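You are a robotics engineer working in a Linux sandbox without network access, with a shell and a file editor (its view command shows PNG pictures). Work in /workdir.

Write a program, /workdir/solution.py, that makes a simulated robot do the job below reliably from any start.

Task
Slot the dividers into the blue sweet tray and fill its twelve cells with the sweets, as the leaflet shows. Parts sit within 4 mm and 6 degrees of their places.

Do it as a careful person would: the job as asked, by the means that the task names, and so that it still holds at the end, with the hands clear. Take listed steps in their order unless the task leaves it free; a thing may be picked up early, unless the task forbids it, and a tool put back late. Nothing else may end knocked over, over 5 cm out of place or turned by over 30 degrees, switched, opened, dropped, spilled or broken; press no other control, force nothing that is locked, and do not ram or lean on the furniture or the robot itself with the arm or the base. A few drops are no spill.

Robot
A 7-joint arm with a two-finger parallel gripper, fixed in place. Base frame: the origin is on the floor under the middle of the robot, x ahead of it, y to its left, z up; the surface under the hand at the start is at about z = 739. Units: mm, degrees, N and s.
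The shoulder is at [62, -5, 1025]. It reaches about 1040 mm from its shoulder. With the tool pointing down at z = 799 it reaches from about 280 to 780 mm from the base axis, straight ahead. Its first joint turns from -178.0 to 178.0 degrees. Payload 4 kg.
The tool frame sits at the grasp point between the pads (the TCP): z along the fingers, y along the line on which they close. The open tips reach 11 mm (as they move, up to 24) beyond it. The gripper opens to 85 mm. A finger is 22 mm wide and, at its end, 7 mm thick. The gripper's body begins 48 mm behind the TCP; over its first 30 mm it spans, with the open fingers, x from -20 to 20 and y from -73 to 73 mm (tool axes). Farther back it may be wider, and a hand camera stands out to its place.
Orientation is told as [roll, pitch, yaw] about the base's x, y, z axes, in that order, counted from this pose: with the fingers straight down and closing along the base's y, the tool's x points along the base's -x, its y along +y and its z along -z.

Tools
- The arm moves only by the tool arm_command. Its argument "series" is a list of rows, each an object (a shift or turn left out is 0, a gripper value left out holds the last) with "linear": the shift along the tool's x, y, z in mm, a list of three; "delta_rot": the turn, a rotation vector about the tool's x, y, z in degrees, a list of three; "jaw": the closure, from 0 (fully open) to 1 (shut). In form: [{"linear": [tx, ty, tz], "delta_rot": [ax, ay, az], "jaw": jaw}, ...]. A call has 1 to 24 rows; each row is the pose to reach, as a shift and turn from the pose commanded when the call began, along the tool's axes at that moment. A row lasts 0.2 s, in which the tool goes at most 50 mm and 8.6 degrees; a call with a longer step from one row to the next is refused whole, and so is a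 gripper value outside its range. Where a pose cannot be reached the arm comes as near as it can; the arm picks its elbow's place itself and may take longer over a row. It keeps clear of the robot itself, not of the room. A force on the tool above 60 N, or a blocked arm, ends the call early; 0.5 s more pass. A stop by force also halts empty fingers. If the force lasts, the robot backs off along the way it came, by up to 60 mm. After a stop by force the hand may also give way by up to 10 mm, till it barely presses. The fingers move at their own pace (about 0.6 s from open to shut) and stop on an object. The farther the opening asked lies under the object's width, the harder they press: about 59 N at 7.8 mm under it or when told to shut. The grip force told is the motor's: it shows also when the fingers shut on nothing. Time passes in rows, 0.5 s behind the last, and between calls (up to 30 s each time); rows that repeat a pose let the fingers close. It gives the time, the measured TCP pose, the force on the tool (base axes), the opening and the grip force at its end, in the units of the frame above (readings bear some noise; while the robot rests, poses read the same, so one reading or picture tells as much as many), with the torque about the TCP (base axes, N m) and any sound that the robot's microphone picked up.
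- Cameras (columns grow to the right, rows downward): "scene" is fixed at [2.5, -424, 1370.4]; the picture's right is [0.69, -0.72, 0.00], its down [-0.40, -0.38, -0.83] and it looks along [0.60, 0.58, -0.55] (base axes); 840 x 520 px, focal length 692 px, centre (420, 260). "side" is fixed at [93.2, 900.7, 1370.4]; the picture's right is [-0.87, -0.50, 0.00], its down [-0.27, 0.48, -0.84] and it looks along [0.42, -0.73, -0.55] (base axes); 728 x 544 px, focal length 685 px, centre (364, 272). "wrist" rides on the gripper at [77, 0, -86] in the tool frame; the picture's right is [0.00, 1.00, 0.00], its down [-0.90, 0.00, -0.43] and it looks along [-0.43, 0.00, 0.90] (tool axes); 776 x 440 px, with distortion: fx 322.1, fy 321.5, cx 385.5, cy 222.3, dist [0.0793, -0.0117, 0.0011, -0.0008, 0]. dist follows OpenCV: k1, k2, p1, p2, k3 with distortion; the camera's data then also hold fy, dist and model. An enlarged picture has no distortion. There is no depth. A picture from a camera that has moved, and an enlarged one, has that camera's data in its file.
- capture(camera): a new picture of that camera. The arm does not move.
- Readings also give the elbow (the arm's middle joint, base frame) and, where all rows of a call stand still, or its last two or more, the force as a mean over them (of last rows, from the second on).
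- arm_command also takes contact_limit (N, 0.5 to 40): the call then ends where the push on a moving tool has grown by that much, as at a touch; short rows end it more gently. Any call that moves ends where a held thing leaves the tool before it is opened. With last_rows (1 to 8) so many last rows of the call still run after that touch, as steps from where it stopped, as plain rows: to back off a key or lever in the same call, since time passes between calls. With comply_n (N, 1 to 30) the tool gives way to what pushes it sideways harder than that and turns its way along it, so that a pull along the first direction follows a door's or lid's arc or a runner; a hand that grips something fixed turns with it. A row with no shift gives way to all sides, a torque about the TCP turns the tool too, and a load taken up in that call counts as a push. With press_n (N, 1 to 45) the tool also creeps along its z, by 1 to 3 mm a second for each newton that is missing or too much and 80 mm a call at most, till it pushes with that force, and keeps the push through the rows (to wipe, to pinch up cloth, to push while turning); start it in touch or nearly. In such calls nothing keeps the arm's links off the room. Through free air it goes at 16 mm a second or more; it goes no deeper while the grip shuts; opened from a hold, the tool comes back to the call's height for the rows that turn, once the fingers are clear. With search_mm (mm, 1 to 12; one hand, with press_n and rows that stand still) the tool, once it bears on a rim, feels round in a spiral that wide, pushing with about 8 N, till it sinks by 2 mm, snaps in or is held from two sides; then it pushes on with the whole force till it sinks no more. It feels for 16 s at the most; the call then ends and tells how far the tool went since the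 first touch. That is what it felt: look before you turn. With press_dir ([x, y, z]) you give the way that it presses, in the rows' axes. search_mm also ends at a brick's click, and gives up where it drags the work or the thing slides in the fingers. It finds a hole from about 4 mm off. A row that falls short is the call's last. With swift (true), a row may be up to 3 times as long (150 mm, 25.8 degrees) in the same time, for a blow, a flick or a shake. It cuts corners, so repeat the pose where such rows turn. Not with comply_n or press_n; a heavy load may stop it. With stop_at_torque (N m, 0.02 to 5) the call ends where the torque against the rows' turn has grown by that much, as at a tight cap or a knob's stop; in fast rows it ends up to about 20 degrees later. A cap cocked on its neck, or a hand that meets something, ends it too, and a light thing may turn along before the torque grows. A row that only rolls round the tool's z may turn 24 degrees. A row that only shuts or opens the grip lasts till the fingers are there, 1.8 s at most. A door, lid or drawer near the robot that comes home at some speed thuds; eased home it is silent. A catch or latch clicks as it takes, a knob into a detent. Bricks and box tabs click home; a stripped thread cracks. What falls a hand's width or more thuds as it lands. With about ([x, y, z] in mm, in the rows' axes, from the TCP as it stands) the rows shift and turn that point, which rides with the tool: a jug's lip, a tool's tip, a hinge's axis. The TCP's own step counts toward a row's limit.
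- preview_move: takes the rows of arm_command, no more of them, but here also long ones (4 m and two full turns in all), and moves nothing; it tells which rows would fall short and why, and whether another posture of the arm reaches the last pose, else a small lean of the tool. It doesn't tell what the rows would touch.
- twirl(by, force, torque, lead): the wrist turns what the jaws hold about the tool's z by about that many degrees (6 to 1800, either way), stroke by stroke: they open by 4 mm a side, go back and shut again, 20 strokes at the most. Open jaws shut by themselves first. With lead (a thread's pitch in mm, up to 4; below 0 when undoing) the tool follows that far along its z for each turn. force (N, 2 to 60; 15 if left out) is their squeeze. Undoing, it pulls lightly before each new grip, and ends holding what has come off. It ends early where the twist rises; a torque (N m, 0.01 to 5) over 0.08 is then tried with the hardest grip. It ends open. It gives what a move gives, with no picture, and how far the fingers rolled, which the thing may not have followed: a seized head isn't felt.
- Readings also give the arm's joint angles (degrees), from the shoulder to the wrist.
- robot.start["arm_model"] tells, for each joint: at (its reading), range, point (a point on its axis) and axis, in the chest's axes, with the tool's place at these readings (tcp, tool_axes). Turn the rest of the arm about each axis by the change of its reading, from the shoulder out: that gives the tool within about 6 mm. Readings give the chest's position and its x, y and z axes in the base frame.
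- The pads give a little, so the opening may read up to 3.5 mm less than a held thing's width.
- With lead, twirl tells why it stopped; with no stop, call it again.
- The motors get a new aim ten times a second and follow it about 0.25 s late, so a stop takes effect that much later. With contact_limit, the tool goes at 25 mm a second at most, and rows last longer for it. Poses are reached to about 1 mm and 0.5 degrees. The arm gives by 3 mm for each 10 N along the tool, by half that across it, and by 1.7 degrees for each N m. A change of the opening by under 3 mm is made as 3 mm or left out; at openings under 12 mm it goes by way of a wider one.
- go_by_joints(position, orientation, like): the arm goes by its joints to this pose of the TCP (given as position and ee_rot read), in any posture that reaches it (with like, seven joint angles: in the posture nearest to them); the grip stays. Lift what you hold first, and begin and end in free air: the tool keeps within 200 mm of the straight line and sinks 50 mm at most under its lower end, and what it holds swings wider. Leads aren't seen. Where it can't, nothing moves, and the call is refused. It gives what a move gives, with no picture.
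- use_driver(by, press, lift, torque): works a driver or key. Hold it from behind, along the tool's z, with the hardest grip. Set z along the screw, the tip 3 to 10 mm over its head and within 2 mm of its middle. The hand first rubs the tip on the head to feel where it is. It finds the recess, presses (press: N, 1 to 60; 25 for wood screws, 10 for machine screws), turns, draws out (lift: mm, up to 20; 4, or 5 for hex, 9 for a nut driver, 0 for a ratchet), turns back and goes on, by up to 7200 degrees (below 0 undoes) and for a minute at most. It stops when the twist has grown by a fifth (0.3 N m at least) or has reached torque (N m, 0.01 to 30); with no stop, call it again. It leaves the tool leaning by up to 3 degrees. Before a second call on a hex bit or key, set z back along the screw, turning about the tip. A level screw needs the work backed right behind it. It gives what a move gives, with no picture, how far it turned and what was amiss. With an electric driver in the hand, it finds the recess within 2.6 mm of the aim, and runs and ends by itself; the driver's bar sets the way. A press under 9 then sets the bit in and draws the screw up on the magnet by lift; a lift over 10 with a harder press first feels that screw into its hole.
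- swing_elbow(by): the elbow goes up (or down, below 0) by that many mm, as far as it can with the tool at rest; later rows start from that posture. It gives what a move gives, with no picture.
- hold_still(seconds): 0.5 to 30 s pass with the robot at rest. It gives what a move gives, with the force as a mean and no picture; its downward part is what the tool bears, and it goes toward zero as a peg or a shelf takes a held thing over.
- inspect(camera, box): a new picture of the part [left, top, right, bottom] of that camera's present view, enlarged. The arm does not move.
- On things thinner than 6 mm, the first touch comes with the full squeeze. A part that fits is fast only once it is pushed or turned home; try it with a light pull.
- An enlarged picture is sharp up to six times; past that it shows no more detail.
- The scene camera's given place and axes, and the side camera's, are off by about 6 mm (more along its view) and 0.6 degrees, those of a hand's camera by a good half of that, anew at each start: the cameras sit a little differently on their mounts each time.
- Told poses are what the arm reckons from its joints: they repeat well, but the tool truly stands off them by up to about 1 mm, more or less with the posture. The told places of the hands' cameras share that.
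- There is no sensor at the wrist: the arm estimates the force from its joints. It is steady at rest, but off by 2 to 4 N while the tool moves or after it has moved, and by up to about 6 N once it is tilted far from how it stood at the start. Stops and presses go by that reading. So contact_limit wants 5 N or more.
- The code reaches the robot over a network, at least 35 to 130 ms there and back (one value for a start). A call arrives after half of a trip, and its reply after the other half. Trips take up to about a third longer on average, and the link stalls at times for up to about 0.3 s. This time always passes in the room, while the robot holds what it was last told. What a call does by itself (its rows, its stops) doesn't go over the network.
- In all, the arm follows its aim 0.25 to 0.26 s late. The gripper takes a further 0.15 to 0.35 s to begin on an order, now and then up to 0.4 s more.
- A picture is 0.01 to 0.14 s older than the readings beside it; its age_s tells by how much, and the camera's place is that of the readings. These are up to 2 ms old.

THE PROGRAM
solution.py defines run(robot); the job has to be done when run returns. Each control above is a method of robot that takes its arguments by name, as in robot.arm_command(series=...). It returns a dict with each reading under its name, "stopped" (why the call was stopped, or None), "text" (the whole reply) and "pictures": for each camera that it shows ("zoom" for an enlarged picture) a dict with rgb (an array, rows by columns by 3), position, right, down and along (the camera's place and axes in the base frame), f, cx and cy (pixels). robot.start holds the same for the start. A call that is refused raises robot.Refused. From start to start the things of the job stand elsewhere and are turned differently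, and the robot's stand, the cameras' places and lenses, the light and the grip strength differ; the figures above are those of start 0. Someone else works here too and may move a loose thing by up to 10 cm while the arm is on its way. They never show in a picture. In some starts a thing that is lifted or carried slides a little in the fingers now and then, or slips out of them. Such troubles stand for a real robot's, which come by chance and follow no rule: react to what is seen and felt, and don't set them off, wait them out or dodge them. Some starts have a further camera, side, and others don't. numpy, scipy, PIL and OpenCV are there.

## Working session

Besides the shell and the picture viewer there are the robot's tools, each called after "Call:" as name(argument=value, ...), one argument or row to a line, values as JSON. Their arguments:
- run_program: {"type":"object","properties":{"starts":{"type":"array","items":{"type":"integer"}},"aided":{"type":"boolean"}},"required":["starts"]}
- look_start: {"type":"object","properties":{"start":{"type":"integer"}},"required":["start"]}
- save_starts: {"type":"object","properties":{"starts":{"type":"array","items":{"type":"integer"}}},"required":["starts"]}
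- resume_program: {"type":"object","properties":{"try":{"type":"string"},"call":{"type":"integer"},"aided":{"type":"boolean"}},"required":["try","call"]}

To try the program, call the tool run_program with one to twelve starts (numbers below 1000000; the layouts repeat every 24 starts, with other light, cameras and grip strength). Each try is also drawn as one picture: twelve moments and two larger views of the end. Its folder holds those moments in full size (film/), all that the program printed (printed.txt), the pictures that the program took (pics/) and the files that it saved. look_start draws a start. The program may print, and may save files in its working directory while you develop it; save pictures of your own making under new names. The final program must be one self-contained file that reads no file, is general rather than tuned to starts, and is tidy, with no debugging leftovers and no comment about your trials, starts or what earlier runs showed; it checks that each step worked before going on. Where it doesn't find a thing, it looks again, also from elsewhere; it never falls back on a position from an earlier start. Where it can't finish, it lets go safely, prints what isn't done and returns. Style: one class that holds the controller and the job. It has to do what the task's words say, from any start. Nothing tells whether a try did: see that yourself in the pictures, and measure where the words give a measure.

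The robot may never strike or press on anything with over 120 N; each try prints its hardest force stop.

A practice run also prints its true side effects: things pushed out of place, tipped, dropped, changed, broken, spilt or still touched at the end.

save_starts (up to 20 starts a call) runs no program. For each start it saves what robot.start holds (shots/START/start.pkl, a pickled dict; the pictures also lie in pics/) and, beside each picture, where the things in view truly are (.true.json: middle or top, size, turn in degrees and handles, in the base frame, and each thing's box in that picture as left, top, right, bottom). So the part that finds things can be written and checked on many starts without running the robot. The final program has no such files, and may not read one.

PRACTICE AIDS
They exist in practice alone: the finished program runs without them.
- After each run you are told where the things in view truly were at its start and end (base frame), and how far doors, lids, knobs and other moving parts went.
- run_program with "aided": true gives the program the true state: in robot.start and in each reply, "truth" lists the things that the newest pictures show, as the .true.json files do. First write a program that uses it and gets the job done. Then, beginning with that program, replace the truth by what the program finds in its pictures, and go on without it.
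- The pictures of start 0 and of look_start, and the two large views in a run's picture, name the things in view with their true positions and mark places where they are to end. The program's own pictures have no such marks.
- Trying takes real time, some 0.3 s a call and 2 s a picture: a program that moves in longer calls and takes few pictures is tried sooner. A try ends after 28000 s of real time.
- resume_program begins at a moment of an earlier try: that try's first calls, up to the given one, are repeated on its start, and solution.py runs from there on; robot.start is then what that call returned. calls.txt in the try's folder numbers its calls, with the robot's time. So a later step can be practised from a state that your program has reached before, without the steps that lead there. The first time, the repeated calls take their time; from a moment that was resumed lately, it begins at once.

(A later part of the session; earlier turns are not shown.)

Call:
run_program(
  starts=[0,1,2,3,4,5,6,7,8,9,10,11],
  aided=true,
)

```text
start 0: the program ran to its end; ended at 48 s after 43 calls; force stops 0; side effects: none; picture: runs/009_start0/film.png
truly, at the start (base frame, mm): blue sweet tray middle [654.0, 212.0, 754.0], turned -83.0 degrees; long divider middle [479.0, 218.0, 758.0], turned -93.0 degrees; long divider middle [508.0, 216.0, 758.0], turned -93.0 degrees; short divider middle [392.0, 223.0, 758.0], turned -93.0 degrees; short divider middle [421.0, 222.0, 758.0], turned -93.0 degrees; short divider middle [450.0, 220.0, 758.0], turned -93.0 degrees; coconut tart middle [432.0, 479.0, 750.0], turned -123.0 degrees; coconut drop middle [719.0, 446.0, 753.0], turned -111.0 degrees; pink coconut square middle [506.0, 498.0,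 753.0], turned 100.0 degrees; coconut tart middle [412.0, 382.0, 750.0], turned 124.0 degrees; pink coconut square middle [541.0, 410.0, 753.0], turned 34.0 degrees; tamarind ball middle [643.0, 407.0, 754.0], turned -31.0 degrees; tamarind ball middle [784.0, -73.0, 754.0], turned 123.0 degrees; pink coconut square middle [405.0, 69.0, 753.0], turned 32.0 degrees; coconut tart middle [403.0, -67.0, 750.0], turned 72.0 degrees; pink coconut square middle [523.0, -81.0, 753.0], turned -7.0 degrees
truly, at the end (base frame, mm): blue sweet tray middle [654.0, 212.0, 754.0], turned -83.0 degrees; long divider middle [479.0, 218.0, 758.0], turned -93.0 degrees; long divider middle [508.0, 216.0, 758.0], turned -93.0 degrees; short divider middle [392.0, 223.0, 758.0], turned -93.0 degrees; short divider middle [421.0, 222.0, 758.0], turned -93.0 degrees; short divider middle [450.0, 220.0, 758.0], turned -93.0 degrees; coconut tart middle [432.0, 479.0, 750.0], turned -123.0 degrees; coconut drop middle [719.0, 446.0, 753.0], turned -111.0 degrees; pink coconut square middle [506.0, 498.0, 753.0], turned 100.0 degrees; coconut tart middle [412.0, 382.0, 750.0], turned 124.0 degrees; pink coconut square middle [541.0, 410.0, 753.0], turned 34.0 degrees; tamarind ball middle [643.0, 407.0, 754.0], turned -31.0 degrees; tamarind ball middle [784.0, -73.0, 754.0], turned 123.0 degrees; pink coconut square middle [405.0, 69.0, 753.0], turned 32.0 degrees; coconut tart middle [403.0, -67.0, 750.0], turned 72.0 degrees; pink coconut square middle [523.0, -81.0, 753.0], turned -7.0 degrees
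45

start 1: the program ran to its end; ended at 50 s after 43 calls; force stops 0; side effects: none; picture: runs/009_start1/film.png
truly, at the start (base frame, mm): blue sweet tray middle [708.0, 205.0, 751.0], turned -95.0 degrees; long divider middle [550.0, 218.0, 755.0], turned -100.0 degrees; long divider middle [579.0, 214.0, 755.0], turned -100.0 degrees; short divider middle [464.0, 233.0, 755.0], turned -100.0 degrees; short divider middle [493.0, 228.0, 755.0], turned -100.0 degrees; short divider middle [521.0, 223.0, 755.0], turned -100.0 degrees; coconut tart middle [488.0, 443.0, 747.0], turned -32.0 degrees; coconut drop middle [749.0, 393.0, 750.0], turned 152.0 degrees; pink coconut square middle [617.0, 393.0, 749.0], turned 111.0 degrees; coconut tart middle [787.0, 484.0, 747.0], turned -139.0 degrees; pink coconut square middle [542.0, 516.0, 749.0], turned -114.0 degrees; tamarind ball middle [619.0, 488.0, 751.0], turned -167.0 degrees; tamarind ball middle [612.0, 33.0, 751.0], turned 62.0 degrees; pink coconut square middle [699.0, 8.0, 749.0], turned -70.0 degrees; coconut tart middle [502.0, -56.0, 747.0], turned 1.0 degrees; pink coconut square middle [782.0, -67.0, 749.0], turned 144.0 degrees
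truly, at the end (base frame, mm): blue sweet tray middle [708.0, 205.0, 751.0], turned -95.0 degrees; long divider middle [550.0, 218.0, 755.0], turned -100.0 degrees; long divider middle [579.0, 214.0, 755.0], turned -100.0 degrees; short divider middle [464.0, 233.0, 755.0], turned -100.0 degrees; short divider middle [493.0, 228.0, 755.0], turned -100.0 degrees; short divider middle [521.0, 223.0, 755.0], turned -100.0 degrees; coconut tart middle [488.0, 443.0, 747.0], turned -32.0 degrees; coconut drop middle [749.0, 393.0, 750.0], turned 152.0 degrees; pink coconut square middle [617.0, 393.0, 749.0], turned 111.0 degrees; coconut tart middle [787.0, 484.0, 747.0], turned -139.0 degrees; pink coconut square middle [542.0, 516.0, 749.0], turned -114.0 degrees; tamarind ball middle [619.0, 488.0, 751.0], turned -167.0 degrees; tamarind ball middle [612.0, 33.0, 751.0], turned 62.0 degrees; pink coconut square middle [699.0, 8.0, 749.0], turned -70.0 degrees; coconut tart middle [502.0, -56.0, 747.0], turned 1.0 degrees; pink coconut square middle [782.0, -67.0, 749.0], turned 144.0 degrees
47

start 2: the program ran to its end; ended at 47 s after 43 calls; force stops 0; side effects: none; picture: runs/009_start2/film.png
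truly, at the start (base frame, mm): blue sweet tray middle [730.0, 40.0, 757.0], turned -94.0 degrees; long divider middle [556.0, 74.0, 761.0], turned -93.0 degrees; long divider middle [585.0, 72.0, 761.0], turned -93.0 degrees; short divider middle [469.0, 79.0, 761.0], turned -93.0 degrees; short divider middle [498.0, 77.0, 761.0], turned -93.0 degrees; short divider middle [527.0, 76.0, 761.0], turned -93.0 degrees; coconut tart middle [670.0, 232.0, 753.0], turned 164.0 degrees; coconut drop middle [479.0, 246.0, 756.0], turned 102.0 degrees; pink coconut square middle [514.0, 318.0, 756.0], turned 160.0 degrees; coconut tart middle [861.0, 282.0, 753.0], turned -60.0 degrees; pink coconut square middle [775.0, 220.0, 756.0], turned 30.0 degrees; tamarind ball middle [599.0, 276.0, 757.0], turned 14.0 degrees; tamarind ball middle [456.0, -241.0, 757.0], turned 10.0 degrees; pink coconut square middle [596.0, -133.0, 756.0], turned -144.0 degrees; coconut tart middle [763.0, -219.0, 753.0], turned 0.0 degrees; pink coconut square middle [680.0, -195.0, 756.0], turned -130.0 degrees
truly, at the end (base frame, mm): blue sweet tray middle [730.0, 40.0, 757.0], turned -94.0 degrees; long divider middle [556.0, 74.0, 761.0], turned -93.0 degrees; long divider middle [585.0, 72.0, 761.0], turned -93.0 degrees; short divider middle [469.0, 79.0, 761.0], turned -93.0 degrees; short divider middle [498.0, 77.0, 761.0], turned -93.0 degrees; short divider middle [527.0, 76.0, 761.0], turned -93.0 degrees; coconut tart middle [670.0, 232.0, 753.0], turned 164.0 degrees; coconut drop middle [479.0, 246.0, 756.0], turned 102.0 degrees; pink coconut square middle [514.0, 318.0, 756.0], turned 160.0 degrees; coconut tart middle [861.0, 282.0, 753.0], turned -60.0 degrees;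 pink coconut square middle [775.0, 220.0, 756.0], turned 30.0 degrees; tamarind ball middle [599.0, 276.0, 757.0], turned 14.0 degrees; tamarind ball middle [456.0, -241.0, 757.0], turned 10.0 degrees; pink coconut square middle [596.0, -133.0, 756.0], turned -144.0 degrees; coconut tart middle [763.0, -219.0, 753.0], turned 0.0 degrees; pink coconut square middle [680.0, -195.0, 756.0], turned -130.0 degrees
43

start 3: the program ran to its end; ended at 52 s after 44 calls; force stops 0; side effects: none; picture: runs/009_start3/film.png
truly, at the start (base frame, mm): blue sweet tray middle [720.0, 56.0, 764.0], turned -103.0 degrees; long divider middle [561.0, 98.0, 768.0], turned -98.0 degrees; long divider middle [590.0, 94.0, 768.0], turned -98.0 degrees; short divider middle [475.0, 110.0, 768.0], turned -98.0 degrees; short divider middle [504.0, 106.0, 768.0], turned -98.0 degrees; short divider middle [532.0, 102.0, 768.0], turned -98.0 degrees; coconut tart middle [637.0, 249.0, 760.0], turned -9.0 degrees; coconut drop middle [893.0, 319.0, 763.0], turned -33.0 degrees; pink coconut square middle [511.0, 232.0, 762.0], turned -11.0 degrees; coconut tart middle [546.0, 328.0, 760.0], turned 169.0 degrees; pink coconut square middle [552.0, 393.0, 762.0], turned -3.0 degrees; tamarind ball middle [750.0, 306.0, 764.0], turned 163.0 degrees; tamarind ball middle [784.0, -138.0, 764.0], turned 104.0 degrees; pink coconut square middle [676.0, -255.0, 762.0], turned 128.0 degrees; coconut tart middle [529.0, -109.0, 760.0], turned 90.0 degrees; pink coconut square middle [516.0, -217.0, 762.0], turned -70.0 degrees
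truly, at the end (base frame, mm): blue sweet tray middle [720.0, 56.0, 764.0], turned -103.0 degrees; long divider middle [561.0, 98.0, 768.0], turned -98.0 degrees; long divider middle [590.0, 94.0, 768.0], turned -98.0 degrees; short divider middle [475.0, 110.0, 768.0], turned -98.0 degrees; short divider middle [504.0, 106.0, 768.0], turned -98.0 degrees; short divider middle [532.0, 102.0, 768.0], turned -98.0 degrees; coconut tart middle [637.0, 249.0, 760.0], turned -9.0 degrees; coconut drop middle [893.0, 319.0, 763.0], turned -33.0 degrees; pink coconut square middle [511.0, 232.0, 762.0], turned -11.0 degrees; coconut tart middle [546.0, 328.0, 760.0], turned 169.0 degrees; pink coconut square middle [552.0, 393.0, 762.0], turned -3.0 degrees; tamarind ball middle [750.0, 306.0, 764.0], turned 163.0 degrees; tamarind ball middle [784.0, -138.0, 764.0], turned 104.0 degrees; pink coconut square middle [676.0, -255.0, 762.0], turned 128.0 degrees; coconut tart middle [529.0, -109.0, 760.0], turned 90.0 degrees; pink coconut square middle [516.0, -217.0, 762.0], turned -70.0 degrees
45

start 4: the program ran to its end; ended at 42 s after 43 calls; force stops 0; side effects: none; picture: runs/009_start4/film.png
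truly, at the start (base frame, mm): blue sweet tray middle [654.0, 291.0, 749.0], turned -62.0 degrees; long divider middle [500.0, 222.0, 753.0], turned -56.0 degrees; long divider middle [524.0, 238.0, 753.0], turned -56.0 degrees; short divider middle [427.0, 173.0, 753.0], turned -56.0 degrees; short divider middle [452.0, 190.0, 753.0], turned -56.0 degrees; short divider middle [476.0, 206.0, 753.0], turned -56.0 degrees; coconut tart middle [383.0, 497.0, 745.0], turned -155.0 degrees; coconut drop middle [559.0, 559.0, 748.0], turned 78.0 degrees; pink coconut square middle [579.0, 458.0, 748.0], turned -64.0 degrees; coconut tart middle [453.0, 539.0, 745.0], turned -12.0 degrees; pink coconut square middle [360.0, 366.0, 748.0], turned -93.0 degrees; tamarind ball middle [410.0, 422.0, 749.0], turned 114.0 degrees; tamarind ball middle [504.0, 64.0, 749.0], turned -79.0 degrees; pink coconut square middle [785.0, 113.0, 748.0], turned -154.0 degrees; coconut tart middle [861.0, 255.0, 745.0], turned 66.0 degrees; pink coconut square middle [669.0, 7.0, 748.0], turned 104.0 degrees
truly, at the end (base frame, mm): blue sweet tray middle [654.0, 291.0, 749.0], turned -62.0 degrees; long divider middle [500.0, 222.0, 753.0], turned -56.0 degrees; long divider middle [524.0, 238.0, 753.0], turned -56.0 degrees; short divider middle [427.0, 173.0, 753.0], turned -56.0 degrees; short divider middle [452.0, 190.0, 753.0], turned -56.0 degrees; short divider middle [476.0, 206.0, 753.0], turned -56.0 degrees; coconut tart middle [383.0, 497.0, 745.0], turned -155.0 degrees; coconut drop middle [559.0, 559.0, 748.0], turned 78.0 degrees; pink coconut square middle [579.0, 458.0, 748.0], turned -64.0 degrees; coconut tart middle [453.0, 539.0, 745.0], turned -12.0 degrees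; pink coconut square middle [360.0, 366.0, 748.0], turned -93.0 degrees; tamarind ball middle [410.0, 422.0, 749.0], turned 114.0 degrees; tamarind ball middle [504.0, 64.0, 749.0], turned -79.0 degrees; pink coconut square middle [785.0, 113.0, 748.0], turned -154.0 degrees; coconut tart middle [861.0, 255.0, 745.0], turned 66.0 degrees; pink coconut square middle [669.0, 7.0, 748.0], turned 104.0 degrees
40

start 5: the program ran to its end; ended at 55 s after 44 calls; force stops 0; side effects: none; picture: runs/009_start5/film.png
truly, at the start (base frame, mm): blue sweet tray middle [668.0, 124.0, 753.0], turned -86.0 degrees; long divider middle [493.0, 101.0, 757.0], turned -84.0 degrees; long divider middle [522.0, 104.0, 757.0], turned -84.0 degrees; short divider middle [407.0, 93.0, 757.0], turned -84.0 degrees; short divider middle [436.0, 96.0, 757.0], turned -84.0 degrees; short divider middle [464.0, 98.0, 757.0], turned -84.0 degrees; coconut tart middle [544.0, 377.0, 749.0], turned -132.0 degrees; coconut drop middle [467.0, 261.0, 752.0], turned -82.0 degrees; pink coconut square middle [395.0, 296.0, 752.0], turned -35.0 degrees; coconut tart middle [710.0, 321.0, 749.0], turned -143.0 degrees; pink coconut square middle [474.0, 420.0, 752.0], turned 112.0 degrees; tamarind ball middle [708.0, 445.0, 753.0], turned -117.0 degrees; tamarind ball middle [452.0, -180.0, 753.0], turned -84.0 degrees; pink coconut square middle [723.0, -151.0, 752.0], turned 136.0 degrees; coconut tart middle [485.0, -98.0, 749.0], turned -117.0 degrees; pink coconut square middle [753.0, -64.0, 752.0], turned -105.0 degrees
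truly, at the end (base frame, mm): blue sweet tray middle [668.0, 124.0, 753.0], turned -86.0 degrees; long divider middle [493.0, 101.0, 757.0], turned -84.0 degrees; long divider middle [522.0, 104.0, 757.0], turned -84.0 degrees; short divider middle [407.0, 93.0, 757.0], turned -84.0 degrees; short divider middle [436.0, 96.0, 757.0], turned -84.0 degrees; short divider middle [464.0, 98.0, 757.0], turned -84.0 degrees; coconut tart middle [544.0, 377.0, 749.0], turned -132.0 degrees; coconut drop middle [467.0, 261.0, 752.0], turned -82.0 degrees; pink coconut square middle [395.0, 296.0, 752.0], turned -35.0 degrees; coconut tart middle [710.0, 321.0, 749.0], turned -143.0 degrees; pink coconut square middle [474.0, 420.0, 752.0], turned 112.0 degrees; tamarind ball middle [708.0, 445.0, 753.0], turned -117.0 degrees; tamarind ball middle [452.0, -180.0, 753.0], turned -84.0 degrees; pink coconut square middle [723.0, -151.0, 752.0], turned 136.0 degrees; coconut tart middle [485.0, -98.0, 749.0], turned -117.0 degrees; pink coconut square middle [753.0, -64.0, 752.0], turned -105.0 degrees
48

start 6: the program ran to its end; ended at 48 s after 44 calls; force stops 0; side effects: none; picture: runs/009_start6/film.png
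truly, at the start (base frame, mm): blue sweet tray middle [690.0, 26.0, 748.0], turned -101.0 degrees; long divider middle [541.0, 84.0, 752.0], turned -100.0 degrees; long divider middle [569.0, 79.0, 752.0], turned -100.0 degrees; short divider middle [455.0, 99.0, 752.0], turned -100.0 degrees; short divider middle [483.0, 94.0, 752.0], turned -100.0 degrees; short divider middle [512.0, 89.0, 752.0], turned -100.0 degrees; coconut tart middle [523.0, 403.0, 744.0], turned 97.0 degrees; coconut drop middle [713.0, 256.0, 747.0], turned 131.0 degrees; pink coconut square middle [830.0, 168.0, 747.0], turned -170.0 degrees; coconut tart middle [613.0, 258.0, 744.0], turned 39.0 degrees; pink coconut square middle [595.0, 340.0, 747.0], turned 165.0 degrees; tamarind ball middle [502.0, 278.0, 748.0], turned -149.0 degrees; tamarind ball middle [802.0, -244.0, 748.0], turned 75.0 degrees; pink coconut square middle [414.0, -131.0, 747.0], turned 84.0 degrees; coconut tart middle [640.0, -173.0, 744.0], turned -115.0 degrees; pink coconut square middle [561.0, -137.0, 747.0], turned -105.0 degrees
truly, at the end (base frame, mm): blue sweet tray middle [690.0, 26.0, 748.0], turned -101.0 degrees; long divider middle [541.0, 84.0, 752.0], turned -100.0 degrees; long divider middle [569.0, 79.0, 752.0], turned -100.0 degrees; short divider middle [455.0, 99.0, 752.0], turned -100.0 degrees; short divider middle [483.0, 94.0, 752.0], turned -100.0 degrees; short divider middle [512.0, 89.0, 752.0], turned -100.0 degrees; coconut tart middle [523.0, 403.0, 744.0], turned 97.0 degrees; coconut drop middle [713.0, 256.0, 747.0], turned 131.0 degrees; pink coconut square middle [830.0, 168.0, 747.0], turned -170.0 degrees; coconut tart middle [613.0, 258.0, 744.0], turned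 39.0 degrees; pink coconut square middle [595.0, 340.0, 747.0], turned 165.0 degrees; tamarind ball middle [502.0, 278.0, 748.0], turned -149.0 degrees; tamarind ball middle [802.0, -244.0, 748.0], turned 75.0 degrees; pink coconut square middle [414.0, -131.0, 747.0], turned 84.0 degrees; coconut tart middle [640.0, -173.0, 744.0], turned -115.0 degrees; pink coconut square middle [561.0, -137.0, 747.0], turned -105.0 degrees
45

start 7: the program ran to its end; ended at 48 s after 43 calls; force stops 0; side effects: none; picture: runs/009_start7/film.png
truly, at the start (base frame, mm): blue sweet tray middle [689.0, 327.0, 753.0], turned -80.0 degrees; long divider middle [526.0, 297.0, 757.0], turned -68.0 degrees; long divider middle [553.0, 308.0, 757.0], turned -68.0 degrees; short divider middle [445.0, 265.0, 757.0], turned -68.0 degrees; short divider middle [472.0, 276.0, 757.0], turned -68.0 degrees; short divider middle [499.0, 286.0, 757.0], turned -68.0 degrees; coconut tart middle [451.0, 540.0, 749.0], turned -59.0 degrees; coconut drop middle [564.0, 509.0, 752.0], turned 48.0 degrees; pink coconut square middle [428.0, 421.0, 752.0], turned -121.0 degrees; coconut tart middle [842.0, 544.0, 749.0], turned 42.0 degrees; pink coconut square middle [648.0, 589.0, 752.0], turned 26.0 degrees; tamarind ball middle [672.0, 528.0, 753.0], turned -66.0 degrees; tamarind ball middle [616.0, 77.0, 753.0], turned 112.0 degrees; pink coconut square middle [785.0, 159.0, 752.0], turned -88.0 degrees; coconut tart middle [531.0, 100.0, 749.0], turned 177.0 degrees; pink coconut square middle [732.0, 54.0, 752.0], turned -68.0 degrees
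truly, at the end (base frame, mm): blue sweet tray middle [689.0, 327.0, 753.0], turned -80.0 degrees; long divider middle [526.0, 297.0, 757.0], turned -68.0 degrees; long divider middle [553.0, 308.0, 757.0], turned -68.0 degrees; short divider middle [445.0, 265.0, 757.0], turned -68.0 degrees; short divider middle [472.0, 276.0, 757.0], turned -68.0 degrees; short divider middle [499.0, 286.0, 757.0], turned -68.0 degrees; coconut tart middle [451.0, 540.0, 749.0], turned -59.0 degrees; coconut drop middle [564.0, 509.0, 752.0], turned 48.0 degrees; pink coconut square middle [428.0, 421.0, 752.0], turned -121.0 degrees; coconut tart middle [842.0, 544.0, 749.0], turned 42.0 degrees; pink coconut square middle [648.0, 589.0, 752.0], turned 26.0 degrees; tamarind ball middle [672.0, 528.0, 753.0], turned -66.0 degrees; tamarind ball middle [616.0, 77.0, 753.0], turned 112.0 degrees; pink coconut square middle [785.0, 159.0, 752.0], turned -88.0 degrees; coconut tart middle [531.0, 100.0, 749.0], turned 177.0 degrees; pink coconut square middle [732.0, 54.0, 752.0], turned -68.0 degrees
44

start 8: the program ran to its end; ended at 47 s after 44 calls; force stops 0; side effects: none; picture: runs/009_start8/film.png
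truly, at the start (base frame, mm): blue sweet tray middle [714.0, 24.0, 764.0], turned -102.0 degrees; long divider middle [548.0, 40.0, 768.0], turned -92.0 degrees; long divider middle [577.0, 39.0, 768.0], turned -92.0 degrees; short divider middle [461.0, 43.0, 768.0], turned -92.0 degrees; short divider middle [490.0, 42.0, 768.0], turned -92.0 degrees; short divider middle [519.0, 41.0, 768.0], turned -92.0 degrees; coconut tart middle [827.0, 251.0, 760.0], turned 96.0 degrees; coconut drop middle [472.0, 205.0, 763.0], turned 20.0 degrees; pink coconut square middle [740.0, 222.0, 763.0], turned -9.0 degrees; coconut tart middle [753.0, 296.0, 760.0], turned -7.0 degrees; pink coconut square middle [592.0, 210.0, 763.0], turned 179.0 degrees; tamarind ball middle [668.0, 225.0, 764.0], turned -113.0 degrees; tamarind ball middle [761.0, -164.0, 764.0], turned 77.0 degrees; pink coconut square middle [568.0, -140.0, 763.0], turned -7.0 degrees; coconut tart middle [547.0, -200.0, 760.0], turned 171.0 degrees; pink coconut square middle [822.0, -199.0, 763.0], turned 38.0 degrees
truly, at the end (base frame, mm): blue sweet tray middle [714.0, 24.0, 764.0], turned -102.0 degrees; long divider middle [548.0, 40.0, 768.0], turned -92.0 degrees; long divider middle [577.0, 39.0, 768.0], turned -92.0 degrees; short divider middle [461.0, 43.0, 768.0], turned -92.0 degrees; short divider middle [490.0, 42.0, 768.0], turned -92.0 degrees; short divider middle [519.0, 41.0, 768.0], turned -92.0 degrees; coconut tart middle [827.0, 251.0, 760.0], turned 96.0 degrees; coconut drop middle [472.0, 205.0, 763.0], turned 20.0 degrees; pink coconut square middle [740.0, 222.0, 763.0], turned -9.0 degrees; coconut tart middle [753.0, 296.0, 760.0], turned -7.0 degrees; pink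 coconut square middle [592.0, 210.0, 763.0], turned 179.0 degrees; tamarind ball middle [668.0, 225.0, 764.0], turned -113.0 degrees; tamarind ball middle [761.0, -164.0, 764.0], turned 77.0 degrees; pink coconut square middle [568.0, -140.0, 763.0], turned -7.0 degrees; coconut tart middle [547.0, -200.0, 760.0], turned 171.0 degrees; pink coconut square middle [822.0, -199.0, 763.0], turned 38.0 degrees
44

start 9: the program ran to its end; ended at 50 s after 43 calls; force stops 0; side effects: none; picture: runs/009_start9/film.png
truly, at the start (base frame, mm): blue sweet tray middle [655.0, 322.0, 759.0], turned -81.0 degrees; long divider middle [477.0, 325.0, 763.0], turned -78.0 degrees; long divider middle [505.0, 331.0, 763.0], turned -78.0 degrees; short divider middle [392.0, 306.0, 763.0], turned -78.0 degrees; short divider middle [420.0, 312.0, 763.0], turned -78.0 degrees; short divider middle [449.0, 318.0, 763.0], turned -78.0 degrees; coconut tart middle [697.0, 513.0, 755.0], turned 152.0 degrees; coconut drop middle [502.0, 539.0, 758.0], turned -24.0 degrees; pink coconut square middle [429.0, 520.0, 758.0], turned -165.0 degrees; coconut tart middle [669.0, 587.0, 755.0], turned 111.0 degrees; pink coconut square middle [372.0, 486.0, 758.0], turned 105.0 degrees; tamarind ball middle [566.0, 478.0, 759.0], turned 113.0 degrees; tamarind ball middle [461.0, 10.0, 759.0], turned -122.0 degrees; pink coconut square middle [785.0, 75.0, 758.0], turned 155.0 degrees; coconut tart middle [566.0, 107.0, 755.0], turned 115.0 degrees; pink coconut square middle [609.0, 39.0, 758.0], turned -57.0 degrees
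truly, at the end (base frame, mm): blue sweet tray middle [655.0, 322.0, 759.0], turned -81.0 degrees; long divider middle [477.0, 325.0, 763.0], turned -78.0 degrees; long divider middle [505.0, 331.0, 763.0], turned -78.0 degrees; short divider middle [392.0, 306.0, 763.0], turned -78.0 degrees; short divider middle [420.0, 312.0, 763.0], turned -78.0 degrees; short divider middle [449.0, 318.0, 763.0], turned -78.0 degrees; coconut tart middle [697.0, 513.0, 755.0], turned 152.0 degrees; coconut drop middle [502.0, 539.0, 758.0], turned -24.0 degrees; pink coconut square middle [429.0, 520.0, 758.0], turned -165.0 degrees; coconut tart middle [669.0, 587.0, 755.0], turned 111.0 degrees; pink coconut square middle [372.0, 486.0, 758.0], turned 105.0 degrees; tamarind ball middle [566.0, 478.0, 759.0], turned 113.0 degrees; tamarind ball middle [461.0, 10.0, 759.0], turned -122.0 degrees; pink coconut square middle [785.0, 75.0, 758.0], turned 155.0 degrees; coconut tart middle [566.0, 107.0, 755.0], turned 115.0 degrees; pink coconut square middle [609.0, 39.0, 758.0], turned -57.0 degrees
46

start 10: the program ran to its end; ended at 50 s after 43 calls; force stops 0; side effects: none; picture: runs/009_start10/film.png
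truly, at the start (base frame, mm): blue sweet tray middle [609.0, 359.0, 761.0], turned -86.0 degrees; long divider middle [440.0, 374.0, 765.0], turned -87.0 degrees; long divider middle [469.0, 376.0, 765.0], turned -87.0 degrees; short divider middle [353.0, 369.0, 765.0], turned -87.0 degrees; short divider middle [382.0, 371.0, 765.0], turned -87.0 degrees; short divider middle [411.0, 372.0, 765.0], turned -87.0 degrees; coconut tart middle [535.0, 633.0, 757.0], turned 3.0 degrees; coconut drop middle [427.0, 549.0, 760.0], turned 64.0 degrees; pink coconut square middle [579.0, 534.0, 760.0], turned -49.0 degrees; coconut tart middle [687.0, 548.0, 757.0], turned -93.0 degrees; pink coconut square middle [390.0, 631.0, 760.0], turned 37.0 degrees; tamarind ball middle [340.0, 548.0, 761.0], turned 161.0 degrees; tamarind ball middle [549.0, 72.0, 761.0], turned 124.0 degrees; pink coconut square middle [384.0, 207.0, 760.0], turned -152.0 degrees; coconut tart middle [480.0, 46.0, 757.0], turned -83.0 degrees; pink coconut square middle [636.0, 81.0, 760.0], turned -44.0 degrees
truly, at the end (base frame, mm): blue sweet tray middle [609.0, 359.0, 761.0], turned -86.0 degrees; long divider middle [440.0, 374.0, 765.0], turned -87.0 degrees; long divider middle [469.0, 376.0, 765.0], turned -87.0 degrees; short divider middle [353.0, 369.0, 765.0], turned -87.0 degrees; short divider middle [382.0, 371.0, 765.0], turned -87.0 degrees; short divider middle [411.0, 372.0, 765.0], turned -87.0 degrees; coconut tart middle [480.0, 582.0, 757.0], turned 3.0 degrees; coconut drop middle [427.0, 549.0, 760.0], turned 64.0 degrees; pink coconut square middle [579.0, 534.0, 760.0], turned -49.0 degrees; coconut tart middle [687.0, 548.0, 757.0], turned -93.0 degrees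; pink coconut square middle [390.0, 631.0, 760.0], turned 37.0 degrees; tamarind ball middle [340.0, 548.0, 761.0], turned 161.0 degrees; tamarind ball middle [549.0, 72.0, 761.0], turned 124.0 degrees; pink coconut square middle [384.0, 207.0, 760.0], turned -152.0 degrees; coconut tart middle [480.0, 46.0, 757.0], turned -83.0 degrees; pink coconut square middle [636.0, 81.0, 760.0], turned -44.0 degrees
47

start 11: the program ran to its end; ended at 52 s after 43 calls; force stops 0; side effects: none; picture: runs/009_start11/film.png
truly, at the start (base frame, mm): blue sweet tray middle [495.0, 429.0, 761.0], turned -50.0 degrees; long divider middle [373.0, 302.0, 765.0], turned -49.0 degrees; long divider middle [394.0, 321.0, 765.0], turned -49.0 degrees; short divider middle [307.0, 245.0, 765.0], turned -49.0 degrees; short divider middle [329.0, 264.0, 765.0], turned -49.0 degrees; short divider middle [351.0, 283.0, 765.0], turned -49.0 degrees; coconut tart middle [368.0, 554.0, 757.0], turned -177.0 degrees; coconut drop middle [172.0, 535.0, 760.0], turned 151.0 degrees; pink coconut square middle [351.0, 707.0, 760.0], turned 51.0 degrees; coconut tart middle [422.0, 647.0, 757.0], turned 22.0 degrees; pink coconut square middle [252.0, 549.0, 760.0], turned -56.0 degrees; tamarind ball middle [269.0, 459.0, 761.0], turned 93.0 degrees; tamarind ball middle [540.0, 47.0, 761.0], turned 167.0 degrees; pink coconut square middle [439.0, 142.0, 760.0], turned -124.0 degrees; coconut tart middle [648.0, 201.0, 757.0], turned -142.0 degrees; pink coconut square middle [609.0, 281.0, 760.0], turned 52.0 degrees
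truly, at the end (base frame, mm): blue sweet tray middle [495.0, 429.0, 761.0], turned -50.0 degrees; long divider middle [373.0, 302.0, 765.0], turned -49.0 degrees; long divider middle [394.0, 321.0, 765.0], turned -49.0 degrees; short divider middle [307.0, 245.0, 765.0], turned -49.0 degrees; short divider middle [329.0, 264.0, 765.0], turned -49.0 degrees; short divider middle [351.0, 283.0, 765.0], turned -49.0 degrees; coconut tart middle [368.0, 554.0, 757.0], turned -177.0 degrees; coconut drop middle [172.0, 535.0, 760.0], turned 151.0 degrees; pink coconut square middle [351.0, 707.0, 760.0], turned 51.0 degrees; coconut tart middle [422.0, 647.0, 757.0], turned 22.0 degrees; pink coconut square middle [252.0, 549.0, 760.0], turned -56.0 degrees; tamarind ball middle [269.0, 459.0, 761.0], turned 93.0 degrees; tamarind ball middle [540.0, 47.0, 761.0], turned 167.0 degrees; pink coconut square middle [439.0, 142.0, 760.0], turned -124.0 degrees; coconut tart middle [648.0, 201.0, 757.0], turned -142.0 degrees; pink coconut square middle [609.0, 281.0, 760.0], turned 52.0 degrees
47
```

```bash
df -h /workdir | tail -1
```

```text
/dev/vda        252G  2.1G   80G   3% /
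```

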